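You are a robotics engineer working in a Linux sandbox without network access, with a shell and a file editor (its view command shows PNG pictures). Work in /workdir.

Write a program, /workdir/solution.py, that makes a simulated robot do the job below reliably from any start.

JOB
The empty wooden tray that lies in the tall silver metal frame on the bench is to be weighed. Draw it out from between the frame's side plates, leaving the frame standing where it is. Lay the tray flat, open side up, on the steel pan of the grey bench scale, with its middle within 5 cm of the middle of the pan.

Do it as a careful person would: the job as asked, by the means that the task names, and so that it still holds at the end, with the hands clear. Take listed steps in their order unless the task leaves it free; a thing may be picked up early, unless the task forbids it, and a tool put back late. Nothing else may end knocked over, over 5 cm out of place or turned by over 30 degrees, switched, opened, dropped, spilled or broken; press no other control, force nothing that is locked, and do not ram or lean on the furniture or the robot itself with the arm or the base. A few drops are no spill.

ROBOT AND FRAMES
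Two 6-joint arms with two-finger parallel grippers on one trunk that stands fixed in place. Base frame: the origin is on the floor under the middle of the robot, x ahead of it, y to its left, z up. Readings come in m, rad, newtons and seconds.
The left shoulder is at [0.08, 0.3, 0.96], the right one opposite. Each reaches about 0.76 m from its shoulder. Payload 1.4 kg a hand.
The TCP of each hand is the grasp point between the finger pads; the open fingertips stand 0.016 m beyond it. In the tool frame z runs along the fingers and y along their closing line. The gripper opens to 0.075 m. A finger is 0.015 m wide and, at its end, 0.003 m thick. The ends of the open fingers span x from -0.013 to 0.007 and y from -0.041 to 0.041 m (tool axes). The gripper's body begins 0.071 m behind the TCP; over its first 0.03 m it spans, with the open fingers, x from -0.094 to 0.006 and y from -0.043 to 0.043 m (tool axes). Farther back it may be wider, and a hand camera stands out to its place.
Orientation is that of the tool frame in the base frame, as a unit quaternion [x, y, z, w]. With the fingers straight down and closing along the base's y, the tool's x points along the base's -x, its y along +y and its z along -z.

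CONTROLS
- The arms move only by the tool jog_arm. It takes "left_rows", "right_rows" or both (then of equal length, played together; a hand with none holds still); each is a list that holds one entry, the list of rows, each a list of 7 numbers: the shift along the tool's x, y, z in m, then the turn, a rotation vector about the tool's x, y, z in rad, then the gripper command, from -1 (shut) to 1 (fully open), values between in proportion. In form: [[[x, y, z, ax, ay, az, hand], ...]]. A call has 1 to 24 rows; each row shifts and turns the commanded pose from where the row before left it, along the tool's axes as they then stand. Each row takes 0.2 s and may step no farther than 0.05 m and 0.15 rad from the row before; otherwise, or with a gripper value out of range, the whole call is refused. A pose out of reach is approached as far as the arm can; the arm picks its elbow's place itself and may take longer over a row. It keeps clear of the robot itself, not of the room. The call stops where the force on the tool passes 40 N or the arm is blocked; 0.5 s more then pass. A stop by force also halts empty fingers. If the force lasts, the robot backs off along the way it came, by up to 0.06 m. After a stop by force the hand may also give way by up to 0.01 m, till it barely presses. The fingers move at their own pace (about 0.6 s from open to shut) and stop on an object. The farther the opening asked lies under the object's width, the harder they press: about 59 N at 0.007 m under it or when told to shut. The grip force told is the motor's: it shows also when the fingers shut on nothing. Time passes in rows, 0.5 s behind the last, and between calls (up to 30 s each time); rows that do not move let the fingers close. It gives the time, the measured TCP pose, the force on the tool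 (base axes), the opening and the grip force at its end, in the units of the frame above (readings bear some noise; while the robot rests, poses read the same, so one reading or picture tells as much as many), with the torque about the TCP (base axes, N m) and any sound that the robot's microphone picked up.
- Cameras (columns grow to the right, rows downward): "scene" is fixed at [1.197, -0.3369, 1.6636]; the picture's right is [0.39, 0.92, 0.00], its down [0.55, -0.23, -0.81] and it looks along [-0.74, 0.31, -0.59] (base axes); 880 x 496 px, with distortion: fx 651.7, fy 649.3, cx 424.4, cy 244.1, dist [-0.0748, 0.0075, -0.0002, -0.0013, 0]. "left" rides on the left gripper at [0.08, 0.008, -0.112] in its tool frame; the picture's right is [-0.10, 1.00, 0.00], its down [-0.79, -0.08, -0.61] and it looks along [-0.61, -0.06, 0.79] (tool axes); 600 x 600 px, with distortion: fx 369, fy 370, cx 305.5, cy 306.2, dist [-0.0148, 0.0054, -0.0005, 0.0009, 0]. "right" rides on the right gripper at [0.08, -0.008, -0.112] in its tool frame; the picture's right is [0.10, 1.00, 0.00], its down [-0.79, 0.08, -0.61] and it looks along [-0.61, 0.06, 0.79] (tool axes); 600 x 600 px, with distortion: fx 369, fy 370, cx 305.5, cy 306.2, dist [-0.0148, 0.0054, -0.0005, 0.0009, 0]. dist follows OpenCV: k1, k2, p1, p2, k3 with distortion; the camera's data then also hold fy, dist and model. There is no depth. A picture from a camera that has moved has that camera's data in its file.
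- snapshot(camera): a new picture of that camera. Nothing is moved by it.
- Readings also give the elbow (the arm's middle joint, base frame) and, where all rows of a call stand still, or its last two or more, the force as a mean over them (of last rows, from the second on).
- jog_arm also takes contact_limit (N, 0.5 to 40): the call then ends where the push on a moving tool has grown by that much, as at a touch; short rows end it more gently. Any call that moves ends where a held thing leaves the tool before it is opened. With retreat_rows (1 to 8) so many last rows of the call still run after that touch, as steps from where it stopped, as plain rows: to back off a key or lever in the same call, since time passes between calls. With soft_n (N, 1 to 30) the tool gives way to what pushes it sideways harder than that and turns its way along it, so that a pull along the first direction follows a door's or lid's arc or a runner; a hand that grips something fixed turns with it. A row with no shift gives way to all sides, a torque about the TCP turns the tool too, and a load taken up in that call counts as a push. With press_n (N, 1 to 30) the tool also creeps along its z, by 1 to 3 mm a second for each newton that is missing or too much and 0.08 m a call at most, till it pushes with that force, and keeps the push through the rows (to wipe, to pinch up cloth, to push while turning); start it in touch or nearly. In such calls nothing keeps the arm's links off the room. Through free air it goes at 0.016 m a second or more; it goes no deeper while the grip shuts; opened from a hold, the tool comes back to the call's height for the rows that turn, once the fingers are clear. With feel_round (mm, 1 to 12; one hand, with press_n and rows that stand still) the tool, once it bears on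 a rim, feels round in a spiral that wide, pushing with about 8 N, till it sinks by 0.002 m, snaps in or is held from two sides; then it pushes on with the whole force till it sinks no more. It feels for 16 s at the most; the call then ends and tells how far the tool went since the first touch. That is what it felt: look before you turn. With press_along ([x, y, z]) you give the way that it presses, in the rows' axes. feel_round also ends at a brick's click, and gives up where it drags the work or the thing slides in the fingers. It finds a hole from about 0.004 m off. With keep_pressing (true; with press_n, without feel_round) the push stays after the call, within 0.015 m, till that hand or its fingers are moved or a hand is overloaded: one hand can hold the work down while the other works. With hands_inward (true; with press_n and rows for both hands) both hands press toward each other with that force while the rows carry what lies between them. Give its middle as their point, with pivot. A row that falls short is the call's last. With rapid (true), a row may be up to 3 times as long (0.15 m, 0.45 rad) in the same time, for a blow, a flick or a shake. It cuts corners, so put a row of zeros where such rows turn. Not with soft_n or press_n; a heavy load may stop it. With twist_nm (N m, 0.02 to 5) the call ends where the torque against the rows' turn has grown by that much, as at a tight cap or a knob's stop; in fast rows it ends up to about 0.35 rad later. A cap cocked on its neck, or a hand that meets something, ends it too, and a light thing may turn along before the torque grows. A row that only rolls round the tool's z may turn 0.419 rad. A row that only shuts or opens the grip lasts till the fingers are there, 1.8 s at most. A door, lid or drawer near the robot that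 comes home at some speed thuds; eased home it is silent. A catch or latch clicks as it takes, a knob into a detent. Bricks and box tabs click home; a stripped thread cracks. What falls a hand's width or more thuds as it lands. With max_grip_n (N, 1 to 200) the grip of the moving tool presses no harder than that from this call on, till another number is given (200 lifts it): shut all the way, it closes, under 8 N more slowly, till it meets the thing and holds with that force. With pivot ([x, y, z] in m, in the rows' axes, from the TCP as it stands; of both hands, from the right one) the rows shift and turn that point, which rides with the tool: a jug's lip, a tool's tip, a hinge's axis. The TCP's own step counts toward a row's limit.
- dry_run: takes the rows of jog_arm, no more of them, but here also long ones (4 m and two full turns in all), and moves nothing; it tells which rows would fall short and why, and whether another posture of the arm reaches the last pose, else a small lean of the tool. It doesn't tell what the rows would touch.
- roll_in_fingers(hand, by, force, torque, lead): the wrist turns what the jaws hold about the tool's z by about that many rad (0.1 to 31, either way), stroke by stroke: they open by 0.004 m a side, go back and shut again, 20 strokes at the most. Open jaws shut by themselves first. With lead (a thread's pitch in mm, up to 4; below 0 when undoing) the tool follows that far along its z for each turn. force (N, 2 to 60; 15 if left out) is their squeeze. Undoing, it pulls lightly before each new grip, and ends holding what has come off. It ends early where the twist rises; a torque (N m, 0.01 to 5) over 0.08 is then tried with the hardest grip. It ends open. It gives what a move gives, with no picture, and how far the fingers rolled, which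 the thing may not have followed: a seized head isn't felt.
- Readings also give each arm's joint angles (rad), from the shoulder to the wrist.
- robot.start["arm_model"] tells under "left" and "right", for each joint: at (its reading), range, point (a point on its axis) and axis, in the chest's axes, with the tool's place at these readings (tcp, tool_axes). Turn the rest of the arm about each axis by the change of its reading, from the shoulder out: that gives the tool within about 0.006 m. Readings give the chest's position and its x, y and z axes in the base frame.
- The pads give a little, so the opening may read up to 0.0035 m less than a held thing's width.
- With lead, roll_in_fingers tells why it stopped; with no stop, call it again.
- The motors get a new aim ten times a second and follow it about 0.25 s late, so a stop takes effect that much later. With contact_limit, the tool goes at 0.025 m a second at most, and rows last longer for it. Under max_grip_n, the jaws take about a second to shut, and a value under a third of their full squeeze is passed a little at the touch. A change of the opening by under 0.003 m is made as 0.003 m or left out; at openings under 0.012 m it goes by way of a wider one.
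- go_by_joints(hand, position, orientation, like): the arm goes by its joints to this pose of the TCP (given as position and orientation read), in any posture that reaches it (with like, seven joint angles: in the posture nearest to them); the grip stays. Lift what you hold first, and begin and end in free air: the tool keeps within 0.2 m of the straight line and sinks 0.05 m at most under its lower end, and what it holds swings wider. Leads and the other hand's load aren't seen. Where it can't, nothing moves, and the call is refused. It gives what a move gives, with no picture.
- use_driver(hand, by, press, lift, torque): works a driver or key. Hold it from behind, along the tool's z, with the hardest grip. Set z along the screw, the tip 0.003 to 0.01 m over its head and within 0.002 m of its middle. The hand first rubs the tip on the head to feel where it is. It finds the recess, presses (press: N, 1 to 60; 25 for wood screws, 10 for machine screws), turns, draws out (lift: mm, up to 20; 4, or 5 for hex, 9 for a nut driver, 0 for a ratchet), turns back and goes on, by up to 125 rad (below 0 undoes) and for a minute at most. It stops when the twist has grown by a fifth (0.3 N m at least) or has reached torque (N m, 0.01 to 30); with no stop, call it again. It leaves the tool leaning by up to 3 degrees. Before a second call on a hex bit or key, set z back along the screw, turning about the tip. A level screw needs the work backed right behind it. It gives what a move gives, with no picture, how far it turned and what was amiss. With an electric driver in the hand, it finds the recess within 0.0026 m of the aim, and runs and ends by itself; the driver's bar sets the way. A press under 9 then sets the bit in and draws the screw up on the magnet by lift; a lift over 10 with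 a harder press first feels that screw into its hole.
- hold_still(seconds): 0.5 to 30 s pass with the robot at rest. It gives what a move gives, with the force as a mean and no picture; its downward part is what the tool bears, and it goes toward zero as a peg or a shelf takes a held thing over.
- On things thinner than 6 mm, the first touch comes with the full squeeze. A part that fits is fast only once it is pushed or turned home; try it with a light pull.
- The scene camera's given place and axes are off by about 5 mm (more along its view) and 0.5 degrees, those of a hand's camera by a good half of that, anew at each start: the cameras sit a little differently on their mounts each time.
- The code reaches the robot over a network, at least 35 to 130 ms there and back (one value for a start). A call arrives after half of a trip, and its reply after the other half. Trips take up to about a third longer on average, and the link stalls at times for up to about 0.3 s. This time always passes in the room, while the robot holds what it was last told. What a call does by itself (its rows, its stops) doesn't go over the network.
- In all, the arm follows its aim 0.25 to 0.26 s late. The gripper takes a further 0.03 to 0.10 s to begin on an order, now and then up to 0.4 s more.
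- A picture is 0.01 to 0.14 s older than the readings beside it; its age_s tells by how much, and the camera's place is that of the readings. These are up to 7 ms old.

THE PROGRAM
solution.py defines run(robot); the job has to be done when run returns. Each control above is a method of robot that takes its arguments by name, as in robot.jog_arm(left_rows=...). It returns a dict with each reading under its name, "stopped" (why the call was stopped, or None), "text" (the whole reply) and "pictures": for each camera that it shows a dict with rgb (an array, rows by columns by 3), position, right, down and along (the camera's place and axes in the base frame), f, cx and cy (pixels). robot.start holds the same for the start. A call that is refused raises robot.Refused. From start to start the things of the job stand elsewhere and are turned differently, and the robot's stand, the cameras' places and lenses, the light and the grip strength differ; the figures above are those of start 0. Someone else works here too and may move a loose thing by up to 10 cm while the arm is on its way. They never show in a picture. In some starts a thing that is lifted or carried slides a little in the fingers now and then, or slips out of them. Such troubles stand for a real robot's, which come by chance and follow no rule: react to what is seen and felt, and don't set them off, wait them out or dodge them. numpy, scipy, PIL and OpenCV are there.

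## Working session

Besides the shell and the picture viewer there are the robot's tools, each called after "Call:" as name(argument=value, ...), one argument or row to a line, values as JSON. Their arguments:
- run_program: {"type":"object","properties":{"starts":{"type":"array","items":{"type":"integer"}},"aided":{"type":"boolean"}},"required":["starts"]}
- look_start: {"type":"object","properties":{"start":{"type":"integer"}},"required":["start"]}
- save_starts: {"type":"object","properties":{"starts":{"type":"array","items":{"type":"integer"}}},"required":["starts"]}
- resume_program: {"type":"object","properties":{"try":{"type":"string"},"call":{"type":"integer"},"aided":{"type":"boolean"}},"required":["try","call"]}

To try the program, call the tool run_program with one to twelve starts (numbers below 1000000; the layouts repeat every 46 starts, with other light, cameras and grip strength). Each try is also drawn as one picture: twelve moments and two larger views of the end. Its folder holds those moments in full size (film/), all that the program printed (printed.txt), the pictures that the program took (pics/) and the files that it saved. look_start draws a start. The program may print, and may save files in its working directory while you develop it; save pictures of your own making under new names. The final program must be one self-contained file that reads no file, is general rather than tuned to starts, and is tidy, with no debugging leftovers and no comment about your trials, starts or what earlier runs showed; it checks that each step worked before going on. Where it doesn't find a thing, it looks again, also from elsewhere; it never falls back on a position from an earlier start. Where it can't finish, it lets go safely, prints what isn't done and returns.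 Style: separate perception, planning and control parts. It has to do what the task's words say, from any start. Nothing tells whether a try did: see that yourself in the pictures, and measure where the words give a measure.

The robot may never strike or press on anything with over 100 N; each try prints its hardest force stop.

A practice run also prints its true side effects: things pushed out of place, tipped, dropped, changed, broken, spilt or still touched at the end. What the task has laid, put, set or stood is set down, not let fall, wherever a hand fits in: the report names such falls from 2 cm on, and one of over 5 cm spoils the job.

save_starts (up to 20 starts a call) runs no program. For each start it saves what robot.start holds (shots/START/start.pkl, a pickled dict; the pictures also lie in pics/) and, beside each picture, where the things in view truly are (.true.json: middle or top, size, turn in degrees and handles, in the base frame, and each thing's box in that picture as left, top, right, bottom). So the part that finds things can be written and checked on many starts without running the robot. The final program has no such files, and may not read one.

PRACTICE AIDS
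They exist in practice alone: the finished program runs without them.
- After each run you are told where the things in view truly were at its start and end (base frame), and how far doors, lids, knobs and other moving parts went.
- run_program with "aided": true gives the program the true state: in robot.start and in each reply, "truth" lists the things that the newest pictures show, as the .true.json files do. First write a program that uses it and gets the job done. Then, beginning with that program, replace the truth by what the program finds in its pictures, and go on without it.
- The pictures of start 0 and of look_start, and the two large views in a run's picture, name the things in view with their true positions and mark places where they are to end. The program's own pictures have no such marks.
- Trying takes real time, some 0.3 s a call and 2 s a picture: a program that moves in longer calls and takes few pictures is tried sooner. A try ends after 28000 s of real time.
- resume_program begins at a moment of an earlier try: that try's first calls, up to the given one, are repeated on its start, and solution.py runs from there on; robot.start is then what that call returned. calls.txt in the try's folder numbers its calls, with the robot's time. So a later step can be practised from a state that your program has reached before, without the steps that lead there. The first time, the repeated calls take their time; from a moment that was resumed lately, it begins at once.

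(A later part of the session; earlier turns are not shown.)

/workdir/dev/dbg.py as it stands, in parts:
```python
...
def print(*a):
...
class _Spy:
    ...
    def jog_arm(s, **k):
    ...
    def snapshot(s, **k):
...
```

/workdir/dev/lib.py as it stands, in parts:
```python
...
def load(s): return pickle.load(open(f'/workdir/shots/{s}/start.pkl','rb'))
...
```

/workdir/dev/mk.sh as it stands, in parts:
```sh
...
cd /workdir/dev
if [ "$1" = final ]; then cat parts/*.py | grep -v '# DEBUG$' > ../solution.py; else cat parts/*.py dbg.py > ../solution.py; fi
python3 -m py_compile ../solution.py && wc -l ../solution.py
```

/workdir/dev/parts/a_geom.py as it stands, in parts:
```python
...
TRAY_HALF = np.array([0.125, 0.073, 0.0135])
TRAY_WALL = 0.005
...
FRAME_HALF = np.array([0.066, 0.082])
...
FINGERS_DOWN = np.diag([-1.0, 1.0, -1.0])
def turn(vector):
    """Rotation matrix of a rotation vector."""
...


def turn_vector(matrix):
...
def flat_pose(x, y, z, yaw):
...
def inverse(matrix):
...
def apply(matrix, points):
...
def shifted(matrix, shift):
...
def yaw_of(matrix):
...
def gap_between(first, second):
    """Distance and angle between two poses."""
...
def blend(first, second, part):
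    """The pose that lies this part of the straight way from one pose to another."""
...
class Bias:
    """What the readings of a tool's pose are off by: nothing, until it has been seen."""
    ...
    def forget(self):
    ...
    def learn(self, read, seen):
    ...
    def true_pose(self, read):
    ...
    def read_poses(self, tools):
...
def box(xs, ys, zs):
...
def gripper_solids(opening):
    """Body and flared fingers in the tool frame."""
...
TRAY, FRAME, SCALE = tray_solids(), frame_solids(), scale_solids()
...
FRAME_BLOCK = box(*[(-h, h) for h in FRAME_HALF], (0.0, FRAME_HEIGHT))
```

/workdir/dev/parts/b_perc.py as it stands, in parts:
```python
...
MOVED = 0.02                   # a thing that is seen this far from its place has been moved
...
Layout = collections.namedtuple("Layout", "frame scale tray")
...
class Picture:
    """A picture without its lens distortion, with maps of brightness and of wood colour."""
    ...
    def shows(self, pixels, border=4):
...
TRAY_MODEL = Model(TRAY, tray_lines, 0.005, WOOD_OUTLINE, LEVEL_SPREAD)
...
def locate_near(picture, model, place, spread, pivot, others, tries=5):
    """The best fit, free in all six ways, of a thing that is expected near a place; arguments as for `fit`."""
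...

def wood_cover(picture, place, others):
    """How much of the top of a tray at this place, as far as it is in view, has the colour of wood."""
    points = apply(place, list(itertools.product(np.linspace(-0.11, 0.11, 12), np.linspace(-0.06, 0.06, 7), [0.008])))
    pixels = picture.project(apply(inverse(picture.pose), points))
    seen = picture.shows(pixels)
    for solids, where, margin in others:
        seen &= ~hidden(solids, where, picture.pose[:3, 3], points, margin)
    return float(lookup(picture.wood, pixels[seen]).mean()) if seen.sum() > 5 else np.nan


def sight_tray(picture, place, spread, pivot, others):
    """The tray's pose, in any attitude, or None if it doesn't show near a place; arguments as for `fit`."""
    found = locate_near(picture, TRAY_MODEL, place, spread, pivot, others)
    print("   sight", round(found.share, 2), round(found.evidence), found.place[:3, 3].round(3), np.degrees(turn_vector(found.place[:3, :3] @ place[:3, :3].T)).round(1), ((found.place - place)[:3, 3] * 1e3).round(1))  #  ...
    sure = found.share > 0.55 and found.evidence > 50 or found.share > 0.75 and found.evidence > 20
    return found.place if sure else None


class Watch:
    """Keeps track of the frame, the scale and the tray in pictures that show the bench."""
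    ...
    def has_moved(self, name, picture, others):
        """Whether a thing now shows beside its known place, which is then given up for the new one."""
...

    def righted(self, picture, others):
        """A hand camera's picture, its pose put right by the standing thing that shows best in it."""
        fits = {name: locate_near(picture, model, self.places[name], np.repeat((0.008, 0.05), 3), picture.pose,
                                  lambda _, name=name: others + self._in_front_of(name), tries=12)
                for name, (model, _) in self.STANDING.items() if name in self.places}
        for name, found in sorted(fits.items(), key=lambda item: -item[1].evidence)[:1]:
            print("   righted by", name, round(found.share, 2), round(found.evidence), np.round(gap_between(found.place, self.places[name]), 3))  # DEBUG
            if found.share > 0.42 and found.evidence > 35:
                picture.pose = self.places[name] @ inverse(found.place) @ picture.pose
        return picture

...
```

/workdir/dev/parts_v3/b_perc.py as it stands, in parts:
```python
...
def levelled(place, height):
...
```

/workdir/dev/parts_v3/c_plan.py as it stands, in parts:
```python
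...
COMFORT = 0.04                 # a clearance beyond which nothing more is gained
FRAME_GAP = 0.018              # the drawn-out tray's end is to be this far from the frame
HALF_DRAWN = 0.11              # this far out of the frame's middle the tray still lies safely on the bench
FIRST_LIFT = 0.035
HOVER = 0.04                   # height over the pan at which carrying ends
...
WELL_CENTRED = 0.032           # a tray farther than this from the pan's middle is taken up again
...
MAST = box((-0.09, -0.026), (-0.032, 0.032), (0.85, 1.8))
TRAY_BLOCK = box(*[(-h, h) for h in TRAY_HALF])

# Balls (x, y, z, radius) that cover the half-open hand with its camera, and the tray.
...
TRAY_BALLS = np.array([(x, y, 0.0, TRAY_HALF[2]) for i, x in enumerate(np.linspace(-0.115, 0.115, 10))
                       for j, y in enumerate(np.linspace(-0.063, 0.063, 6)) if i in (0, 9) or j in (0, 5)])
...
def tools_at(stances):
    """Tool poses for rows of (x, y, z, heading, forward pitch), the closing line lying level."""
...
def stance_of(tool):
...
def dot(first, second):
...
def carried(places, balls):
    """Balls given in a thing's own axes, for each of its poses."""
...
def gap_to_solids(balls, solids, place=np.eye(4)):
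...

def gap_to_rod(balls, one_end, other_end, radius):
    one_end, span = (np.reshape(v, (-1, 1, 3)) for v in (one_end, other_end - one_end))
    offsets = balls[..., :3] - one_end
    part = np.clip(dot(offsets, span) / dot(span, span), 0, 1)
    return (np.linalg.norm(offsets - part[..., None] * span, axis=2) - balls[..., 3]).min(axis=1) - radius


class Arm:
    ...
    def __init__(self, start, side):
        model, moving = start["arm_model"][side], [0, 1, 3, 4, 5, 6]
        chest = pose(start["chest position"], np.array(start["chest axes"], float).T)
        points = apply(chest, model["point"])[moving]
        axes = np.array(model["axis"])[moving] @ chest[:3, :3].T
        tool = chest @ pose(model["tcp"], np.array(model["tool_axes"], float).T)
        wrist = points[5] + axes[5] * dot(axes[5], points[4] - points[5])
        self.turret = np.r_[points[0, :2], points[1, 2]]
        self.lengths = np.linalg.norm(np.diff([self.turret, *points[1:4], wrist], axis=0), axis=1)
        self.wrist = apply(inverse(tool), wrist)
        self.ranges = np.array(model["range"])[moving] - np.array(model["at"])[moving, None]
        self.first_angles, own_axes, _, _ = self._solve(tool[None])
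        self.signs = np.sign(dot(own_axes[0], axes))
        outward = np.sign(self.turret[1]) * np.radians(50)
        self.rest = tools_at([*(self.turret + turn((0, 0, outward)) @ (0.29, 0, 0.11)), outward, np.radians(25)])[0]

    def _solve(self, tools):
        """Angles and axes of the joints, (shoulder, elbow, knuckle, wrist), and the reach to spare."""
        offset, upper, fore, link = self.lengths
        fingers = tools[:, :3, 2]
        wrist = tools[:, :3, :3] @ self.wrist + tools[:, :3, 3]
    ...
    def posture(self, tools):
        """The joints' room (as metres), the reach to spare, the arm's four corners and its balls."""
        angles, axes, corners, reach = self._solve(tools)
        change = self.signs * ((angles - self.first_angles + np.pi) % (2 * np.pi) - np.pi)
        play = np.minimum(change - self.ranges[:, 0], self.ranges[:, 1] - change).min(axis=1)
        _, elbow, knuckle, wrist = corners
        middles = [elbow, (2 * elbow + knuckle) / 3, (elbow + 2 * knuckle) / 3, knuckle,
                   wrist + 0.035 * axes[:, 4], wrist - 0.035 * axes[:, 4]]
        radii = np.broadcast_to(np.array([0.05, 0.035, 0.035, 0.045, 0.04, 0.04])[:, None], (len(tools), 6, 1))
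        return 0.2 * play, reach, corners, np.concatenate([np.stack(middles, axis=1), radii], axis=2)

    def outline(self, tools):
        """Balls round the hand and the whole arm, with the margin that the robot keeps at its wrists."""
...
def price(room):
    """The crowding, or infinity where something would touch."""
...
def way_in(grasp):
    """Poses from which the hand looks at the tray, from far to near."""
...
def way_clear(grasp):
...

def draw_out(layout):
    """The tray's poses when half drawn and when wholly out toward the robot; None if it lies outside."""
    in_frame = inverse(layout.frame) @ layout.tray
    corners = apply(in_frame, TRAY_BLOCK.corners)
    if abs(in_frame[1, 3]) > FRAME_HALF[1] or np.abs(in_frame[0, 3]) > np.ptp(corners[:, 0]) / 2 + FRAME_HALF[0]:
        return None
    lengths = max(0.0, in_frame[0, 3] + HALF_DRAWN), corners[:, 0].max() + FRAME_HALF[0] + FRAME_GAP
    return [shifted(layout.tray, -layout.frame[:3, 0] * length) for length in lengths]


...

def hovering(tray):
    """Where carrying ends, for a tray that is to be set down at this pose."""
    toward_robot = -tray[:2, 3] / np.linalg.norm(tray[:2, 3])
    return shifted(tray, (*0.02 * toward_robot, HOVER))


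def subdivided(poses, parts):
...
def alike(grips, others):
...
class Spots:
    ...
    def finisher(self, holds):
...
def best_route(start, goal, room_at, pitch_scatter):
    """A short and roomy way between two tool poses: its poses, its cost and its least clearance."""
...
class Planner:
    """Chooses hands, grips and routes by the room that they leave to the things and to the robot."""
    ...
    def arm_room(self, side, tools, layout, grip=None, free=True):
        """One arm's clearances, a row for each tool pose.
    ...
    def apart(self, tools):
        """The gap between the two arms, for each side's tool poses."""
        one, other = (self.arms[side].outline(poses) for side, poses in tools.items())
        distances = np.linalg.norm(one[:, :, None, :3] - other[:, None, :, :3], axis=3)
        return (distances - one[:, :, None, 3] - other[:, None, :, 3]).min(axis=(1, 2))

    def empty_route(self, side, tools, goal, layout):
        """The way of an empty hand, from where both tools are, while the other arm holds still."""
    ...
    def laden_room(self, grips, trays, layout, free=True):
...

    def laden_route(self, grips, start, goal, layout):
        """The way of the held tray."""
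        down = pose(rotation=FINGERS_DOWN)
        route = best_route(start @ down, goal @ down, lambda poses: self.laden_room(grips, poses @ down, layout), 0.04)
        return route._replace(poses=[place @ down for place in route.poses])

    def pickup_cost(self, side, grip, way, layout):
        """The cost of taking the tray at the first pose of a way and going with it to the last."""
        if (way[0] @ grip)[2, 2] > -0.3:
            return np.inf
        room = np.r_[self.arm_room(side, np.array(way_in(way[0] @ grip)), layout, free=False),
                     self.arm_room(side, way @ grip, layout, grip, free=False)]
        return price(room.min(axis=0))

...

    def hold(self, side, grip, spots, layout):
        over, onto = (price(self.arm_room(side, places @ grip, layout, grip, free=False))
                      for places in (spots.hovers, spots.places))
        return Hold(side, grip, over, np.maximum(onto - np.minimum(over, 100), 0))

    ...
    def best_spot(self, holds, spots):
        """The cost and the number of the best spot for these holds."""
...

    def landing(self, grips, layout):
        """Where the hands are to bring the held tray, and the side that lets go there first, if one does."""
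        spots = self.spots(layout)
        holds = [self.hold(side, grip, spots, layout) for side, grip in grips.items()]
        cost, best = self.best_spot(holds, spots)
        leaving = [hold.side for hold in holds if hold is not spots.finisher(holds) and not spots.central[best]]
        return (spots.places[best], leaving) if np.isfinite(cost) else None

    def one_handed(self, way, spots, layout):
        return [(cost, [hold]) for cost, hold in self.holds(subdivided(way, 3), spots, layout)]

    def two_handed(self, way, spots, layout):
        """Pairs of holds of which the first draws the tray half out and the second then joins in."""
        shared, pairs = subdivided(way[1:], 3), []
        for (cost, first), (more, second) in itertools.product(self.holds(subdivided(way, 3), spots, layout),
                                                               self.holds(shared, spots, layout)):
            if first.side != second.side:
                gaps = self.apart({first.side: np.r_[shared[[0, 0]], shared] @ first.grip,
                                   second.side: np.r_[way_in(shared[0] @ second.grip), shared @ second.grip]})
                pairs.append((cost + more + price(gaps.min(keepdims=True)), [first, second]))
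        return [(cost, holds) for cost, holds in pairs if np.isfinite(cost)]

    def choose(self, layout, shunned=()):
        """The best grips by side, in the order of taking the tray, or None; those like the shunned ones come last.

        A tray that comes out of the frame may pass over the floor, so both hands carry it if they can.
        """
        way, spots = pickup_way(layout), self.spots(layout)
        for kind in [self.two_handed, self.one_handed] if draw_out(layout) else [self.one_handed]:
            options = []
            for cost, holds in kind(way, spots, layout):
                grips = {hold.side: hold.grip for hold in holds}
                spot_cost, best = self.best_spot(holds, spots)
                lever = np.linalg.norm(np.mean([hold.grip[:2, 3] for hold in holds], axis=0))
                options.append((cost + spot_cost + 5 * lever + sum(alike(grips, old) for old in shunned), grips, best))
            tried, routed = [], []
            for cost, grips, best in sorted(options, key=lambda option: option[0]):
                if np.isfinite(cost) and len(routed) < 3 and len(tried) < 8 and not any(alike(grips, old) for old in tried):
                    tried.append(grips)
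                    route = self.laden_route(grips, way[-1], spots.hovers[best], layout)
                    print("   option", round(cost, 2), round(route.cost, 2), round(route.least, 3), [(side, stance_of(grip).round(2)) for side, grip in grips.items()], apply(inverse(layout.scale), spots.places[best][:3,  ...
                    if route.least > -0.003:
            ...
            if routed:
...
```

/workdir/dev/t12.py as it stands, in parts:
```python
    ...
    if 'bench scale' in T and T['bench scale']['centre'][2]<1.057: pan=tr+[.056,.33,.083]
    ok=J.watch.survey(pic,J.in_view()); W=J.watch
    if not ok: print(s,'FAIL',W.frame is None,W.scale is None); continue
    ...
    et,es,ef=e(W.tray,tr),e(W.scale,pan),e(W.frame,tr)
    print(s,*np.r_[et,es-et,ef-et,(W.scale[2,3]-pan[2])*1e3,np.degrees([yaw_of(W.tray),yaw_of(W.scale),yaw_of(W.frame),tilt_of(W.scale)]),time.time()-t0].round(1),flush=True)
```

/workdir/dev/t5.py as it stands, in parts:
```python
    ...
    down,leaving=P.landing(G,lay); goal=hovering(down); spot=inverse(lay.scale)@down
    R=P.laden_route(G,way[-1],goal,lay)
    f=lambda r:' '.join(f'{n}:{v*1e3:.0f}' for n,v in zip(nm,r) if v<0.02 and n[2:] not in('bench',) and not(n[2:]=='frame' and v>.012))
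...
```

```bash
cd /workdir/dev; python3 - <<'EOF'
p='parts/b_perc.py'
s=open(p).read()
s=s.replace('''def wood_cover(picture, place, others):
    """How much of the top of a tray at this place, as far as it is in view, has the colour of wood."""
    points = apply(place, list(itertools.product(np.linspace(-0.11, 0.11, 12), np.linspace(-0.06, 0.06, 7), [0.008])))
''','''def wood_cover(picture, place, others, border=-0.014):
    """How much of what shows of a tray's top at this place, grown by a border, has the colour of wood."""
    xs, ys = (np.linspace(-1, 1, count) * (half + border) for half, count in zip(TRAY_HALF, (12, 7)))
    points = apply(place, list(itertools.product(xs, ys, [0.008])))
''')
old=s[s.index('def sight_tray'):s.index('    print("   sight"')]
s=s.replace(old,'''def sight_tray(picture, place, spread, pivot, fixed, attached=()):
    """The tray's pose, in any attitude, or None if it doesn't show near the expected place.

    Of the things that may hide it, the attached ones are taken to be as far off their places as it is.
    """
    def others(trial):
        return fixed + [(solids, trial @ inverse(place) @ where, margin) for solids, where, margin in attached]

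    found = locate_near(picture, TRAY_MODEL, place, spread, pivot, others)
''')
s=s.replace('_in_front_of','in_front_of')
open(p,'w').write(s)

p='parts/c_plan.py'
s=open(p).read()
s=s.replace('''FRAME_GAP = 0.018              # the drawn-out tray's end is to be this far from the frame
HALF_DRAWN = 0.11              # this far out of the frame's middle the tray still lies safely on the bench
''','''JOINT_RESERVE = 0.03           # rad kept free of the joints' limits while a hand's bias is not known
HALF_OUT = 0.081               # reaching this deep into the frame, the tray still lies safely on the bench
WHOLLY_OUT = -0.018
''')
s=s.replace('''TRAY_BLOCK = box(*[(-h, h) for h in TRAY_HALF])
''','')
s=s.replace('''        self.first_angles, own_axes, _, _ = self._solve(tool[None])
        self.signs = np.sign(dot(own_axes[0], axes))
        outward = np.sign(self.turret[1]) * np.radians(50)
        self.rest = tools_at([*(self.turret + turn((0, 0, outward)) @ (0.29, 0, 0.11)), outward, np.radians(25)])[0]

    def _solve(self, tools):
        """Angles and axes of the joints, (shoulder, elbow, knuckle, wrist), and the reach to spare."""
        offset, upper, fore, link = self.lengths
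''','''        self.bias = Bias()
        self.first_angles, own_axes, _, _ = self._solve(tool[None])
        self.signs = np.sign(dot(own_axes[0], axes))
        self.rest = self._held_out(0.29, 0.11, np.radians(50), np.radians(25))
        self.lookout = self._held_out(0.24, 0.2, np.radians(-25), np.radians(35))

    def _held_out(self, ahead, up, outward, pitch):
        """The tool's pose before the turret when that is swung outward by an angle."""
        heading = np.sign(self.turret[1]) * outward
        return tools_at([*(self.turret + turn((0, 0, heading)) @ (ahead, 0, up)), heading, pitch])[0]

    def _solve(self, tools):
        """Angles and axes of the joints, (shoulder, elbow, knuckle, wrist), and the reach to spare."""
        tools = self.bias.read_poses(tools)
        offset, upper, fore, link = self.lengths
''')
s=s.replace('''        _, elbow, knuckle, wrist = corners
''','''        play -= 0.0 if self.bias.known else JOINT_RESERVE
        _, elbow, knuckle, wrist = corners
''')
old=s[s.index('def draw_out'):s.index('def hovering')]
s=s.replace(old,'''def depth_in_frame(layout):
    """How far the tray reaches into the slot from the robot's side; below 0 if it lies before or beside it."""
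    in_frame = inverse(layout.frame) @ layout.tray
    along = apply(in_frame, TRAY_BLOCK.corners)[:, 0]
    beside = abs(in_frame[1, 3]) > FRAME_HALF[1] or along.min() > FRAME_HALF[0]
    return -np.inf if beside else along.max() + FRAME_HALF[0]


def drawn(layout, depth):
    """The tray's pose when pulled toward the robot till it reaches no deeper than this into the frame."""
    return shifted(layout.tray, -layout.frame[:3, 0] * max(0.0, depth_in_frame(layout) - depth))


def pickup_way(layout):
    """The tray's poses where each hand takes it, where it comes free, and where carrying begins."""
    out = drawn(layout, WHOLLY_OUT)
    return [layout.tray, drawn(layout, HALF_OUT), out, shifted(out, (0, 0, FIRST_LIFT))]


def off_centre(layout):
    """How far the tray's middle lies from the pan's; infinite if it isn't up there."""
    x, y, z = apply(inverse(layout.scale), layout.tray[:3, 3])
    return float(np.hypot(x, y)) if z > 0 else np.inf


''')
s=s.replace('''    def hold(self, side, grip, spots, layout):
        over, onto = (price(self.arm_room(side, places @ grip, layout, grip, free=False))
''','''    def hold(self, side, grip, spots, layout, leeway=0.0):
        over, onto = (price(self.arm_room(side, places @ grip, layout, grip, free=False) + leeway)
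''')
old=s[s.index('    def landing'):s.index('    def one_handed')]
s=s.replace(old,'''    def landing(self, grips, layout):
        """Where to bring the held tray, with the sides that let go before it is set down; None if there's no place."""
        spots = self.spots(layout)
        for leeway in (0.0, 0.01):
            holds = [self.hold(side, grip, spots, layout, leeway) for side, grip in grips.items()]
            cost, best = self.best_spot(holds, spots)
            if np.isfinite(cost):
                helpers = [hold.side for hold in holds if hold is not spots.finisher(holds)]
                return spots.places[best], [] if spots.central[best] else helpers
        return None

    def refuges(self, grips, layout):
        """Places on the bench beside the frame where the held tray could be left, the roomiest first."""
        places = layout.frame @ np.array([flat_pose(x, y, TRAY_HALF[2], yaw) for x, y, yaw in itertools.product(
            (-0.1, -0.07), np.arange(-0.4, 0.41, 0.04), np.radians(np.arange(-180, 180, 15)))])
        balls = carried(places, TRAY_BALLS)
        beside = [gap_to_solids(balls, solids, where) - 0.015
                  for solids, where in (([FRAME_BLOCK], layout.frame), (SCALE, layout.scale))]
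        costs = price(np.column_stack([self.laden_room(grips, places, layout, free=False), *beside]))
        return places[np.argsort(costs)[:np.isfinite(costs).sum()]]

''')
old=s[s.index('        A tray that comes out of the frame may'):s.index('            options = []')]
s=s.replace(old,'''        On its way from the bench the tray may pass over the floor, so both hands carry it if they can.
        """
        way, spots = pickup_way(layout), self.spots(layout)
        kinds = [self.two_handed, self.one_handed]
        for kind in kinds if np.isinf(off_centre(layout)) else kinds[::-1]:
''')
s=s.replace('''                if np.isfinite(cost) and len(routed) < 3 and len(tried) < 8 and not any(alike(grips, old) for old in tried):
                    tried.append(grips)
''','''                if np.isinf(cost) or len(routed) == 3 or len(tried) == 8:
                    break
                if not any(alike(grips, old) for old in tried):
                    tried.append(grips)
''')
open(p,'w').write(s)
EOF
cat > parts/d_ctrl.py <<'EOF'


# ======================================================================================
# Control
# ======================================================================================

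BRISK, CAREFUL, SLOW = 0.03, 0.02, 0.01        # m for each row
SHUT, HALF_OPEN = -1.0, -0.1
MOST_ROWS = 24
STAR = 0.03 * np.r_[np.eye(3), -np.eye(3)]     # points round a tool; the wider, the more its turn is trusted


class Setback(Exception):
    """A step did not do what it was meant to do."""


class Drop(Setback):
    """The tray has left all fingers, at about this place."""

    def __init__(self, place):
        super().__init__("the tray slipped out of the fingers")
        self.place = place


class Drive:
    """Plays rows on one arm, or on both together, and keeps the newest readings."""

    def __init__(self, robot):
        self.robot, self.reading = robot, robot.start

    def play(self, rows):
        for first in range(0, max(map(len, rows.values())), MOST_ROWS):
            try:
                self.reading = self.robot.jog_arm(**{f"{side}_rows": [own[first:first + MOST_ROWS]]
                                                     for side, own in rows.items()})
            except self.robot.Refused as refusal:
                raise Setback(f"a move was refused ({refusal})") from refusal
            if self.reading["stopped"]:
                raise Setback(f"a move {self.reading['stopped']}")


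class Mover:
    """Something with a `pose` in the room that its `hands` move as one body."""

    def play(self, rows):
        self.drive.play(rows)

    def step_to(self, goal, pace):
        """One straight move by what lies between the present pose and the goal."""
        here = self.pose
        mounts = {hand: inverse(here) @ hand.pose for hand in self.hands}
        distance, angle = np.max([gap_between(here @ mount, goal @ mount) for mount in mounts.values()], axis=0)
        count = int(max(distance / pace, angle / (4 * pace))) + 1
        way = subdivided([here, goal], count)
        self.play({hand.side: hand.rows_through(way @ mount) for hand, mount in mounts.items()})

    def move_to(self, goal, pace):
        """A straight move, and a second one for what the soft joints left undone."""
        self.step_to(goal, pace)
        distance, angle = gap_between(self.pose, goal)
        if distance > 0.003 or angle > 0.02:
            self.step_to(goal, pace)

    def set_fingers(self, value):
        for hand in self.hands:
            hand.fingers = value
        self.drive.play({hand.side: hand.rows_through([hand.pose] * 5) for hand in self.hands})


class Hand(Mover):
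    """One tool, allowing for what its readings are off by."""

    def __init__(self, drive, side, bias):
        self.drive, self.side, self.bias, self.hands = drive, side, bias, [self]
        self.fingers = HALF_OPEN

    @property
    def read_pose(self):
        position, orientation = (self.drive.reading[f"{self.side}_{name}"] for name in ("position", "orientation"))
        return pose(position, Rotation.from_quat(orientation).as_matrix())

    @property
    def pose(self):
        """The best estimate of where the tool truly is."""
        return self.bias.true_pose(self.read_pose)

    @property
    def opening(self):
        return self.drive.reading[f"{self.side}_opening"]

    def rows_through(self, tools):
        reads = self.bias.read_poses(tools)
        changes = [inverse(one) @ other for one, other in zip(reads, reads[1:])]
        return [[*map(float, np.r_[change[:3, 3], turn_vector(change[:3, :3])]), self.fingers] for change in changes]

    def pinch(self):
        """Shut the fingers; tells whether they hold something as thick as the tray's wall."""
        self.set_fingers(SHUT)
        return 0.001 < self.opening < TRAY_WALL + 0.002


class Load(Mover):
    """The tray while one hand or both hold it.

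    It is moved as a level slab that lies as low as its lowest corner. `hang` is the tray's pose in
    that slab, `grips` are the tools' poses on the slab by side, and `lost` has the grip on the tray
    of a hand that slipped off while the other held on.
    """

    def __init__(self, drive, all_hands):
        self.drive, self.all_hands = drive, all_hands
        self.grips, self.lost, self.hang = {}, {}, np.eye(4)

    @property
    def hands(self):
        return [self.all_hands[side] for side in self.grips]

    @property
    def pose(self):
        """The slab's pose that suits all hands best."""
        own = np.concatenate([apply(grip, STAR) for grip in self.grips.values()])
        now = np.concatenate([apply(hand.pose, STAR) for hand in self.hands])
        rotation = Rotation.align_vectors(now - now.mean(axis=0), own - own.mean(axis=0))[0].as_matrix()
        return pose(now.mean(axis=0) - rotation @ own.mean(axis=0), rotation)

    @property
    def tray(self):
        return self.pose @ self.hang

    @property
    def height(self):
        return np.mean([hand.pose[2, 3] for hand in self.hands])

    def add(self, hand, tray):
        """This hand has closed on the tray, which is at this pose."""
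        self.hang, self.lost = self.hang if self.grips else np.eye(4), {}
        self.grips[hand.side] = self.hang @ inverse(tray) @ hand.pose

    def is_seen_at(self, tray):
        slab = levelled(tray, apply(tray, TRAY_BLOCK.corners)[:, 2].min() + TRAY_HALF[2])
        self.grips = {hand.side: inverse(slab) @ hand.pose for hand in self.hands}
        self.hang = inverse(slab) @ tray

    def check(self):
        """Raise a setback if fingers have closed on nothing."""
        empty = [hand.side for hand in self.hands if hand.opening < 0.001]
        if len(empty) == len(self.grips):
            place, self.grips, self.lost = self.tray, {}, {}
            raise Drop(place)
        for side in empty:
            self.lost = {side: inverse(self.hang) @ self.grips.pop(side)}
            raise Setback(f"the {side} hand slipped off the tray")

    def play(self, rows):
        try:
            self.drive.play(rows)
        finally:
            self.check()

    def lower_until_borne(self, depth):
        """Go down in short steps till the hands no longer follow, then ease off again."""
        step, heights = 0.007, [self.height]
        while heights[0] - heights[-1] < depth:
            self.step_to(shifted(self.pose, (0, 0, -step)), step / 2)
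            heights.append(self.height)
            if len(heights) > 3 and heights[-4] - heights[-1] < step:
                print("   borne", ((heights[0] - np.array(heights)) * 1e3).round(1))  # DEBUG
                pressed = step * (len(heights) - 1) - (heights[0] - heights[-1])
                self.step_to(shifted(self.pose, (0, 0, pressed - step / 2)), step)
                return
        raise Setback("nothing took the tray's weight")

    def release(self):
        self.set_fingers(HALF_OPEN)
        self.grips, self.lost = {}, {}
EOF
cat > parts/e_job.py <<'EOF'


# ======================================================================================
# The job
# ======================================================================================

ATTEMPTS = 10
TOLERANCE = 0.05               # of the tray's middle from the pan's, as the job has it
OFF_COURSE = 0.025             # an arm that ends a move this far from its aim was held up
LOWEST_TRAVEL = 0.98
GUIDED = 0.02                  # a tray that reaches this deep into the slot can be pushed back in
FAR_SPREAD, NEAR_SPREAD = np.repeat((0.012, 0.05), 3), np.repeat((0.004, 0.02), 3)
HELD_SPREAD = (0.007, 0.007, 0.007, 0.04, 0.15, 0.04)      # in a pinch, the tray turns about the closing line


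class Job:
    """Look, take the tray, draw it out, carry it, lay it down, and look again till it lies right."""

    def __init__(self, robot):
        self.robot, drive = robot, Drive(robot)
        self.watch, self.planner = Watch(), Planner(robot.start)
        self.hands = {side: Hand(drive, side, arm.bias) for side, arm in self.planner.arms.items()}
        self.load = Load(drive, self.hands)
        self.failed_grips, self.laid = [], False

    # ---- looking ----

    @property
    def layout(self):
        return self.watch.layout._replace(tray=self.load.tray) if self.load.grips else self.watch.layout

    def picture(self, hand=None):
        """A new picture from a hand's camera, or else from the scene camera."""
        if hand is None:
            return Picture(self.robot.snapshot(camera="scene")["pictures"]["scene"])
        data = self.robot.snapshot(camera=hand.side)["pictures"][hand.side]
        return Picture(data, hand.pose @ inverse(hand.read_pose))

    def own_parts(self):
        """The robot's hands and arms, as things that hide others."""
        return [part for side, hand in self.hands.items() for part in (
            (gripper_solids(hand.opening), hand.pose, 0.008), (self.planner.arms[side].solids(hand.pose), np.eye(4), 0))]

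    def in_view(self):
        return self.own_parts() + ([([TRAY_BLOCK], self.load.tray, 0.008)] if self.load.grips else [])

    def survey(self):
        """Find all three things; what the scene camera doesn't show is looked for from each hand."""
        missing = self.watch.survey(self.picture(), self.in_view())
        for side, hand in self.hands.items():
            if missing:
                self.travel(hand, self.planner.arms[side].lookout)
                picture = self.watch.righted(self.picture(hand), self.in_view(), missing)
                missing = self.watch.survey(picture, self.in_view(), missing)
                self.rest(hand)
        if missing:
            raise Setback(f"no camera shows the {' or the '.join(missing)}")

    def align(self, hand, spread):
        """Correct the hand's place by its camera's view of the tray; tells whether that showed."""
        frame, _, tray = self.layout
        attached = [(FRAME, frame, 0.002)] + [(gripper_solids(0.0), other.pose, 0.002) for other in self.load.hands]
        seen = sight_tray(self.picture(hand), tray, spread, hand.pose,
                          [(gripper_solids(hand.opening), hand.pose, 0.002)], attached)
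        if seen is not None:
            hand.bias.learn(hand.read_pose, tray @ inverse(seen) @ hand.pose)
        return seen is not None

    def has_slid(self, picture):
        """Whether the held tray shows off its supposed pose, which is then put right."""
        tray = self.load.tray
        seen = sight_tray(picture, tray, HELD_SPREAD, self.load.hands[0].pose,
                          self.own_parts() + self.watch.in_front_of("tray"))
        slid = seen is not None and np.linalg.norm(apply(seen - tray, TRAY_BLOCK.corners), axis=1).max() > MOVED
        if slid:
            self.load.is_seen_at(seen)
            print("   slid", self.load.hang[:3, 3].round(3), np.degrees(turn_vector(self.load.hang[:3, :3])).round(1))  # DEBUG
        return slid

    # ---- moving an empty hand ----

    def travel(self, hand, goal):
        """Follow a planned route; where the arm is held up, plan anew from there."""
        distance, angle = gap_between(hand.pose, goal)
        if distance < OFF_COURSE and angle < 0.1:
            return
        for _ in range(3):
            tools = {side: other.pose for side, other in self.hands.items()}
            route = self.planner.empty_route(hand.side, tools, goal, self.layout)
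            print("   route", round(route.least, 3))  # DEBUG
            for waypoint in route.poses:
                hand.step_to(waypoint, BRISK)
                if gap_between(hand.pose, waypoint)[0] > OFF_COURSE:
                    break
            else:
                return
        raise Setback(f"the {hand.side} arm is held up on its way")

    def rest(self, hand):
        hand.bias.forget()
        if hand.pose[2, 3] < LOWEST_TRAVEL - 0.04:
            hand.step_to(shifted(hand.pose, (-0.01, 0, LOWEST_TRAVEL - hand.pose[2, 3])), BRISK)
        self.travel(hand, self.planner.arms[hand.side].rest)

    def leave(self, hand):
        """Open one hand and, if it is at the tray, lift it off the wall."""
        self.load.grips.pop(hand.side, None)
        if hand.fingers == SHUT:
            hand.set_fingers(HALF_OPEN)
        tray = self.layout.tray
        if tray is not None and TRAY_BLOCK.distance(apply(inverse(tray), hand.pose[:3, 3])) < 0.018:
            hand.move_to(way_clear(hand.pose), SLOW)

    def withdraw(self):
        """Take the hands that hold nothing off the tray and back to their rest."""
        idle = [hand for hand in self.hands.values() if hand not in self.load.hands]
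        for hand in idle:
            self.leave(hand)
        for hand in idle:
            self.rest(hand)

    # ---- taking hold ----

    def take(self, hand, grip):
        """Bring the fingers over the wall by sight and pinch it."""
        tray = self.layout.tray
        grasp = tray @ grip
        far, near = way_in(grasp)
        self.travel(hand, far)
        if not self.load.grips:
            picture = self.picture()
            for name in Layout._fields:
                if self.watch.has_moved(name, picture, self.in_view()):
                    raise Setback(f"the {name} has been moved")
        if not self.align(hand, FAR_SPREAD):
            raise Setback("the hand's camera does not show the tray where it was expected")
        hand.move_to(near, CAREFUL)
        if not self.align(hand, NEAR_SPREAD):
            raise Setback("the tray is no longer in front of the fingers")
        for _ in range(3):
            hand.move_to(grasp, SLOW)
            self.align(hand, NEAR_SPREAD)
            distance, angle = gap_between(hand.pose, grasp)
            if distance < 0.0045 and angle < 0.03:
                break
        if not hand.pinch():
            raise Setback("the fingers did not close on the tray's wall alone")
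        self.load.add(hand, tray)

    def pick_up(self):
        """Take the tray with one hand and, if both are to carry it, draw it far enough for the other."""
        grips = self.planner.choose(self.layout, self.failed_grips)
        if grips is None:
            raise Setback("neither hand can take the tray and bring it to the pan")
        print("   plan", [(side, stance_of(grip).round(3)) for side, grip in grips.items()])  # DEBUG
        self.failed_grips.append(grips)
        for side, grip in grips.items():
            if self.load.grips:
                self.draw(HALF_OUT)
                self.watch.places["tray"] = drawn(self.watch.layout, HALF_OUT)
            self.take(self.hands[side], grip)

    def regrip(self):
        """Take hold again with the hand that slipped off; if the other can finish alone, one try is enough."""
        (side, grip), = self.load.lost.items()
        if self.planner.landing(self.load.grips, self.layout) is not None:
            self.load.lost = {}
        hand = self.hands[side]
        self.leave(hand)
        self.has_slid(self.picture())
        self.travel(hand, way_in(self.load.tray @ grip)[0])
        self.has_slid(self.picture(hand))
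        self.take(hand, grip)

    # ---- moving the tray ----

    def slide_to(self, goal):
        self.load.move_to(shifted(goal, (0, 0, 0.003)), SLOW)
        if gap_between(self.load.pose, goal)[0] > 0.013:
            raise Setback("the tray sticks in the slot")

    def draw(self, depth):
        """Pull the tray along the slot till it reaches no deeper than this, making sure that the frame stays."""
        start, goal = self.load.pose, drawn(self.watch.layout, depth)
        length = depth_in_frame(self.layout) - depth
        if length > 0.005:
            for pulled in np.linspace(min(0.03, length), length, int(length / 0.06) + 2):
                self.load.step_to(blend(start, shifted(goal, (0, 0, 0.003)), pulled / length), SLOW)
                if self.watch.has_moved("frame", self.picture(), self.in_view()):
                    raise Setback("the frame came along with the tray")
            self.slide_to(goal)

    def lift(self):
        """Raise the tray off what it lay on, unless it is up already."""
        height = self.watch.layout.tray[2, 3] + FIRST_LIFT
        if self.load.pose[2, 3] < height - 0.01:
            self.load.move_to(levelled(self.load.pose, height), SLOW)

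    def carry_to(self, place):
        """Bring the tray over a place; tells whether it got there with nothing having shifted on the way."""
        route = self.planner.laden_route(self.load.grips, self.load.pose, hovering(place), self.layout)
        print("   landing", place[:3, 3].round(3), round(yaw_of(place), 2), round(route.least, 3))  # DEBUG
        for waypoint in route.poses:
            self.load.step_to(waypoint, CAREFUL)
            print("   load", self.load.tray[:3, 3].round(3), np.degrees(turn_vector(self.load.tray[:3, :3])).round(1), "aim", waypoint[:3, 3].round(3))  # DEBUG
            picture, reached = self.picture(), self.load.pose
            if self.has_slid(picture):
                self.load.step_to(levelled(self.load.pose, max(self.load.pose[2, 3], reached[2, 3])), SLOW)
                return False
            if (self.watch.has_moved("scale", picture, self.in_view())
                    or gap_between(reached, waypoint)[0] > 2 * OFF_COURSE):
                return False
        return True

    def set_down(self, place):
        """From just over a place, lower the tray till it is borne, and only then let go."""
        self.load.lower_until_borne(self.load.height - place[2, 3] + 0.02)
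        self.watch.places["tray"] = self.load.tray
        self.load.release()
        self.withdraw()

    def lay(self, place):
        """From hovering over a place to lying on it."""
        self.load.step_to(hovering(place), SLOW)
        self.load.step_to(shifted(place, (0, 0, 0.018)), SLOW)
        self.set_down(place)

    def deliver(self):
        """From wherever it is held, bring the tray onto the pan, wherever that is by then."""
        self.draw(WHOLLY_OUT)
        self.lift()
        for _ in range(8):
            landing = self.planner.landing(self.load.grips, self.layout)
            if landing is None:
                raise Setback("the pan is out of reach")
            place, leaving = landing
            if not self.carry_to(place):
                continue
            if not leaving:
                self.lay(place)
                self.failed_grips, self.laid = [], True
                return
            self.leave(self.hands[leaving[0]])
            self.rest(self.hands[leaving[0]])
        raise Setback("the tray does not get over the pan")

    def put_back(self):
        """If the held tray is still in the slot, push it back to where it lay last and let go."""
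        if self.load.grips and depth_in_frame(self.layout) > GUIDED:
            self.slide_to(self.watch.layout.tray)
            self.set_down(self.watch.layout.tray)

    def set_aside(self):
        """Leave the held tray on a bare part of the bench."""
        self.draw(WHOLLY_OUT)
        self.lift()
        picture = self.picture()
        bare = [place for place in self.planner.refuges(self.load.grips, self.layout)
                if wood_cover(picture, place, self.in_view(), border=0.02) < 0.02]
        if not bare or not any(self.carry_to(bare[0]) for _ in range(3)):
            raise Setback("there is no safe place to leave the tray, so it is still held")
        self.lay(bare[0])

    # ---- the whole ----

    def attempt(self):
        """Carry on from whatever state the last attempt left; tells whether nothing remains to be done."""
        if self.load.lost:
            self.regrip()
        else:
            self.withdraw()
            self.put_back()
        if not self.load.grips:
            self.survey()
            print("   tray from pan", apply(inverse(self.layout.scale), self.layout.tray[:3, 3]).round(3))  # DEBUG
            if self.laid and off_centre(self.layout) < WELL_CENTRED:
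                return True
            self.pick_up()
        self.deliver()
        return False

    def wind_up(self):
        """Let go safely and take a last look; gives what is amiss, or None."""
        try:
            self.withdraw()
            self.put_back()
            if self.load.grips:
                self.set_aside()
            self.survey()
        except Setback as setback:
            return f"the tray is not known to lie on the pan ({setback})"
        return None if off_centre(self.layout) < TOLERANCE else "the tray does not lie on the middle of the pan"

    def do(self):
        """Gives None when the tray lies on the pan, else what is amiss."""
        self.watch.survey(Picture(self.robot.start["pictures"]["scene"]), self.in_view())
        setbacks = collections.Counter()
        for _ in range(ATTEMPTS):
            try:
                if self.attempt():
                    return None
            except Setback as setback:
                print(f"Setback: {setback}.")
                if isinstance(setback, Drop):
                    self.watch.places["tray"], self.laid = setback.place, False
                setbacks[str(setback)] += 1
                if setbacks[str(setback)] > 3:
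                    break
        return self.wind_up()


def run(robot):
    amiss = Job(robot).do()
    print("Done: the tray lies on the pan." if amiss is None else f"Not done: {amiss}.")
EOF
python3 - <<'EOF'
p='/workdir/dev/parts/b_perc.py'
s=open(p).read()
old=s[s.index('    def righted'):s.index('    def in_front_of')]
s=s.replace(old,'''    def righted(self, picture, others, missing):
        """A hand camera's picture, its pose put right by a standing thing whose place is sure, if one shows."""
        for name, (model, _) in self.STANDING.items():
            if name not in missing:
                hiding = others + self.in_front_of(name)
                found = locate_near(picture, model, self.places[name], np.repeat((0.008, 0.05), 3), picture.pose,
                                    lambda _: hiding, tries=12)
                print("   righted by", name, round(found.share, 2), round(found.evidence), np.round(gap_between(found.place, self.places[name]), 3))  # DEBUG
                if found.share > 0.42 and found.evidence > 35:
                    picture.pose = self.places[name] @ inverse(found.place) @ picture.pose
                    break
        return picture

''')
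open(p,'w').write(s)
EOF
./mk.sh; sed -i 's/ok=J.watch.survey(pic,J.in_view()); W=J.watch/ok=not J.watch.survey(pic,J.in_view()); W=Layout(**{k:J.watch.places.get(k) for k in Layout._fields})/; s/,tilt_of(W.scale)/,np.arccos(W.scale[2,2])/' t12.py; export OMP_NUM_THREADS=1 OPENBLAS_NUM_THREADS=1; (timeout 500 python3 t5.py $(seq 0 2 33) > o3.txt 2>&1 &  timeout 500 python3 t5.py $(seq 1 2 33) > o4.txt 2>&1; wait); sort -n o3.txt o4.txt | cut -c1-200
```

```text
1597 ../solution.py
0 [0.507 0.07 ] r(-12,-5 h90 p52) l(-5,7 h-0 p38) yaw 0 [-102. -130.] r off, then [-8.  0.] 0 | pull  | route 0.59  16s
1 [ 0.63  -0.241] r(-10,-7 h-0 p52) l(-12,5 h-90 p49) yaw 10 [-23.  -2.]  | pull  | route 0.82  13s
2 [ 0.518 -0.03 ] r(-10,-7 h-0 p52) l(-5,7 h-0 p25) yaw 20 [-54. -53.] r off, then [-8.  0.] 0 | pull  | route 0.69  17s
3 [0.481 0.02 ] r(-10,-7 h-0 p55) l(-5,7 h-0 p25) yaw 20 [-89. -59.] r off, then [-8.  0.] 0 | pull  | route 1.03 r.mast:16 17s
4 [0.517 0.07 ] r(-10,-7 h-0 p52) l(0,7 h-0 p49) yaw 30 [-135.  -98.] r off, then [-8.  0.] 0 | pull  | route 0.52  17s
5 [ 0.58  -0.275] r(-10,7 h-0 p49) yaw 20 [-8.  0.]  | pull r.upper:18 | route 0.65 r.reach:15 r.upper:18 5s
6 [0.498 0.02 ] r(-12,-5 h90 p49) l(-5,7 h-0 p38) yaw 0 [ -87. -103.] r off, then [-8.  0.] 0 | pull  | route 0.57  17s
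7 [ 0.614 -0.13 ] r(-10,-7 h-0 p52) l(0,7 h-0 p49) yaw 10 [-62. -44.] r off, then [-8.  0.] 0 | pull  | route 0.60  16s
8 [ 0.555 -0.18 ] l(-10,7 h-0 p49) r(0,-7 h-0 p55) yaw 0 [-62. -44.] r off, then [-8.  0.] 0 | pull  | route 0.81  14s
9 [ 0.675 -0.13 ] r(-10,-7 h-0 p55) l(-12,5 h-90 p49) yaw 20 [-88. -60.] r off, then [-8.  0.] 50 | pull  | route 0.59  14s
10 [ 0.46 -0.08] r(-10,-7 h-0 p52) l(-12,5 h-90 p38) yaw 20 [-8.  0.]  | pull  | route 0.92  15s
11 [ 0.479 -0.13 ] r(-10,-7 h-0 p49) l(-5,7 h-0 p25) yaw 10 [-8.  0.]  | pull r.upper:5 r.tR:12 | route 0.94 r.upper:13 l.play:14 15s
12 [ 0.587 -0.13 ] r(-10,-7 h-0 p55) l(-5,7 h-0 p38) yaw 20 [-19. -10.]  | pull  | route 0.73 r.reach:7 14s
13 [0.518 0.02 ] r(-10,-7 h-0 p55) l(-5,7 h-0 p25) yaw 30 [-91. -56.] r off, then [-8.  0.] 0 | pull  | route 0.61  16s
14 [0.503 0.02 ] r(-12,-5 h90 p49) l(-5,7 h-0 p38) yaw 0 [ -88. -103.] r off, then [-8.  0.] 0 | pull  | route 0.64  18s
15 [ 0.605 -0.18 ] r(-10,-7 h-0 p55) l(0,7 h-0 p49) yaw 10 [-20.  -9.]  | pull r.upper:11 | route 0.82 r.upper:11 13s
16 [ 0.63  -0.034] r(-10,-7 h-0 p55) l(0,7 h-0 p52) yaw 20 [-102.  -89.] r off, then [-8.  0.] 10 | pull  | route 0.54  18s
17 [0.495 0.02 ] r(-12,-5 h90 p49) l(-5,7 h-0 p38) yaw 0 [ -87. -103.] r off, then [-8.  0.] 0 | pull  | route 0.62  18s
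18 [ 0.546 -0.03 ] r(-10,-7 h-0 p52) l(0,7 h-0 p49) yaw 20 [-75. -74.] r off, then [-8.  0.] 0 | pull  | route 0.55  18s
19 [0.494 0.12 ] r(-12,-5 h90 p52) l(0,7 h-0 p49) yaw 0 [-156. -135.] r off, then [-8.  0.] 0 | pull  | route 0.75  17s
20 [ 0.537 -0.03 ] r(-10,-7 h-0 p55) l(-5,7 h-0 p25) yaw 20 [-55. -52.] r off, then [-8.  0.] 0 | pull  | route 0.63  18s
21 [0.497 0.02 ] r(-12,-5 h90 p49) l(-5,7 h-0 p38) yaw 0 [ -87. -103.] r off, then [-8.  0.] 0 | pull  | route 0.63  18s
22 [ 0.521 -0.08 ] r(-10,-7 h-0 p55) l(-5,7 h-0 p25) yaw 20 [-18. -11.]  | pull  | route 0.68 r.reach:18 18s
23 [ 0.68  -0.276] r(-10,-7 h-0 p55) yaw 10 [-21.  -7.]  | pull  | route 0.67 r.reach:19 6s
24 [ 0.665 -0.18 ] r(-10,-7 h-0 p52) l(-12,5 h-90 p49) yaw 20 [-66. -39.] r off, then [-8.  0.] 50 | pull  | route 0.60  14s
25 [0.508 0.07 ] r(-10,-7 h-0 p55) l(-5,7 h-0 p25) yaw 30 [-110.  -81.] r off, then [-8.  0.] 0 | pull  | route 0.62  18s
26 [ 0.463 -0.08 ] r(-10,-7 h-0 p52) l(-12,5 h-90 p38) yaw 20 [-8.  0.]  | pull  | route 0.96  17s
27 [ 0.63  -0.242] r(-10,-7 h-0 p52) l(-12,5 h-90 p49) yaw 10 [-23.  -2.]  | pull  | route 0.81  14s
28 [ 0.624 -0.13 ] r(-10,-7 h-0 p52) l(0,7 h-0 p52) yaw 20 [-63. -44.] r off, then [-8.  0.] 0 | pull  | route 0.62  15s
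29 [0.502 0.02 ] r(-12,-5 h90 p49) l(-5,7 h-0 p38) yaw 0 [ -87. -103.] r off, then [-8.  0.] 0 | pull  | route 0.57  18s
30 [ 0.467 -0.23 ] l(-10,7 h-0 p52) yaw 0 [-8.  0.]  | pull l.tR:11 | route 0.96 l.tR:10 8s
31 [ 0.544 -0.13 ] r(-10,-7 h-0 p52) l(-5,7 h-0 p25) yaw 20 [-19. -10.]  | pull r.upper:7 r.tR:17 | route 0.81 r.upper:7 r.tR:17 16s
32 [ 0.658 -0.03 ] l(-10,7 h-0 p49) r(-12,-5 h90 p52) yaw 0 [-190.  -83.] r off, then [-8.  0.] 0 | pull  | route 0.47  15s
33 [0.511 0.07 ] r(-10,-7 h-0 p55) l(-5,7 h-0 p25) yaw 30 [-110.  -80.] r off, then [-8.  0.] 0 | pull  | route 0.59  17s
```

```bash
cd /workdir/dev; python3 - <<'EOF'
p='parts/c_plan.py'
s=open(p).read()
s=s.replace('''def gap_to_rod(''','''def gap_to_balls(balls, others):
    distances = np.linalg.norm(balls[:, :, None, :3] - others[:, None, :, :3], axis=3)
    return (distances - balls[:, :, None, 3] - others[:, None, :, 3]).min(axis=(1, 2))


def gap_to_rod(''')
s=s.replace('''        one, other = (self.arms[side].outline(poses) for side, poses in tools.items())
        distances = np.linalg.norm(one[:, :, None, :3] - other[:, None, :, :3], axis=3)
        return (distances - one[:, :, None, 3] - other[:, None, :, 3]).min(axis=(1, 2))
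''','''        return gap_to_balls(*(self.arms[side].outline(poses) for side, poses in tools.items()))
''')
old=s[s.index('    def laden_route'):s.index('    def pickup_cost')]
s=s.replace(old,'''    def laden_route(self, grips, idle, start, goal, layout):
        """The way of the held tray; `idle` has the tool's pose of an arm that holds still meanwhile."""
        down = pose(rotation=FINGERS_DOWN)

        def room_at(poses):
            trays = poses @ down
            gaps = [self.laden_room(grips, trays, layout)]
            for side, tool in idle.items():
                moving = [self.arms[name].outline(trays @ grip) for name, grip in grips.items()]
                gaps.append(gap_to_balls(np.concatenate([carried(trays, TRAY_BALLS), *moving], axis=1),
                                         self.arms[side].outline(tool[None])))
            return np.column_stack(gaps)

        route = best_route(start @ down, goal @ down, room_at, 0.04)
        return route._replace(poses=[place @ down for place in route.poses])

''')
s=s.replace('''                    route = self.laden_route(grips, way[-1], spots.hovers[best], layout)
''','''                    idle = {side: arm.rest for side, arm in self.arms.items() if side not in grips}
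                    route = self.laden_route(grips, idle, way[-1], spots.hovers[best], layout)
''')
open(p,'w').write(s)

p='parts/e_job.py'
s=open(p).read()
old=s[s.index('    def carry_to'):s.index('    def set_down')]
s=s.replace(old,'''    def carry_to(self, place):
        """Bring the tray over a place, looking on the way; tells whether it got there with nothing having shifted."""
        looked_at, idle = self.load.pose, {hand.side: hand.pose for hand in self.idle_hands}
        route = self.planner.laden_route(self.load.grips, idle, looked_at, hovering(place), self.layout)
        print("   landing", place[:3, 3].round(3), round(yaw_of(place), 2), round(route.least, 3))  # DEBUG
        for waypoint in route.poses:
            self.load.step_to(waypoint, CAREFUL)
            print("   load", self.load.tray[:3, 3].round(3), np.degrees(turn_vector(self.load.tray[:3, :3])).round(1), "aim", waypoint[:3, 3].round(3))  # DEBUG
            reached = self.load.pose
            if gap_between(reached, waypoint)[0] > 2 * OFF_COURSE:
                return False
            if gap_between(reached, looked_at)[0] > 0.06 or waypoint is route.poses[-1]:
                picture, looked_at = self.picture(), reached
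                if self.has_slid(picture):
                    self.load.step_to(levelled(self.load.pose, max(self.load.pose[2, 3], reached[2, 3])), SLOW)
                    return False
                if self.watch.has_moved("scale", picture, self.in_view()):
                    return False
        return True

''')
s=s.replace('''            self.leave(self.hands[leaving[0]])
            self.rest(self.hands[leaving[0]])
''','''            self.leave(self.hands[leaving[0]])
''')
s=s.replace('''        idle = [hand for hand in self.hands.values() if hand not in self.load.hands]
        for hand in idle:
            self.leave(hand)
        for hand in idle:
            self.rest(hand)
''','''        for hand in self.idle_hands:
            self.leave(hand)
        for hand in self.idle_hands:
            self.rest(hand)
''')
s=s.replace('''    # ---- moving an empty hand ----
''','''    # ---- moving an empty hand ----

    @property
    def idle_hands(self):
        return [hand for side, hand in self.hands.items() if side not in self.load.grips]
''')
open(p,'w').write(s)
EOF
sed -i 's/R=P.laden_route(G,way/R=P.laden_route(G,{},way/' t5.py
cat > fault.py <<'EOF'
FAULT = {}
EOF
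cat >> dbg.py <<'EOF'

# ---- fault injection for practice
_check = Load.play
def _play(self, rows):
    _check(self, rows)
    f = FAULT.get('slip')
    if f and f['when'](self):
        del FAULT['slip']; side = f.get('side'); R = self.drive.robot
        print('INJECT', side, f.get('droop'))
        if side:
            hand = self.all_hands[side]; hand.set_fingers(HALF_OPEN); hand.step_to(shifted(hand.pose, (0, 0, 0.024)), SLOW); hand.set_fingers(SHUT)
        if f.get('droop'):
            for other in self.grips:
                if other != side:
                    R.jog_arm(**{other + '_rows': [[[0, 0, 0, 0, 0, 0, -1]] * f['droop'][1]]}, max_grip_n=f['droop'][0])
                    self.drive.reading = R.jog_arm(**{other + '_rows': [[[0, 0, 0, 0, 0, 0, -1]] * 3]}, max_grip_n=200)
        self.check()
Load.play = _play
_find = Watch._find
def _blind(self, name, picture, others, widely):
    if name in FAULT.get('blind', ()) and picture.width > 700: return None
    return _find(self, name, picture, others, widely)
Watch._find = _blind
EOF
sed -i 's/cat parts\/\*.py dbg.py/cat parts\/*.py fault.py dbg.py/' mk.sh; ./mk.sh
```

```text
1641 ../solution.py
```

Call:
run_program(
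  starts=[15],
  aided=true,
)

```text
start 15: the program ran to its end; ended at 238 s after 104 calls; force stops 0; side effects: none; picture: runs/023_start15/film.png
truly, at the start (base frame, m): empty wooden tray middle [0.605, -0.18, 0.897], turned -90.0 degrees; bench scale pan top [0.665, 0.15, 0.985], turned -90.0 degrees; right bench drawer middle [0.599, -0.35, 0.752], slid to 0.0 (shut 0.0, open 0.36); bench scale tare button middle [0.471, 0.09, 0.944], slid to -0.0 (shut 0.0, open 0.002); brass cartridge middle [0.667, -0.46, 0.893], turned 3.0 degrees; brass cartridge middle [0.689, -0.46, 0.893], turned 3.0 degrees; metal frame middle [0.605, -0.18, 1.045], turned -90.0 degrees; brass cartridge middle [0.71, -0.46, 0.893], turned 3.0 degrees; brass cartridge middle [0.732, -0.46, 0.893], turned 3.0 degrees; bench scale middle [0.645, 0.15, 1.06], turned -90.0 degrees; brass cartridge middle [0.753, -0.46, 0.893], turned 3.0 degrees; left bench drawer middle [0.599, 0.55, 0.752], slid to 0.0 (shut 0.0, open 0.36); part-filled wooden tray middle [0.775, -0.46, 0.893], turned -90.0 degrees; brass cartridge middle [0.797, -0.46, 0.893], turned 3.0 degrees
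truly, at the end (base frame, m): empty wooden tray middle [0.648, 0.13, 0.998], turned -68.0 degrees; bench scale pan top [0.665, 0.15, 0.985], turned -90.0 degrees
truly, parts that move: right bench drawer slides from 0 (shut) to 360 (open) mm: 0 at the start, 0 to 0 on the way, 0 at the end; bench scale tare button slides from 0 (shut) to 2 (open) mm: -0 at the start, -0 to -0 on the way, -0 at the end; left bench drawer slides from 0 (shut) to 360 (open) mm: 0 at the start, 0 to 0 on the way, 0 at the end
Setback: the fingers did not close on the tray's wall alone.
Done: the tray lies on the pan.
```

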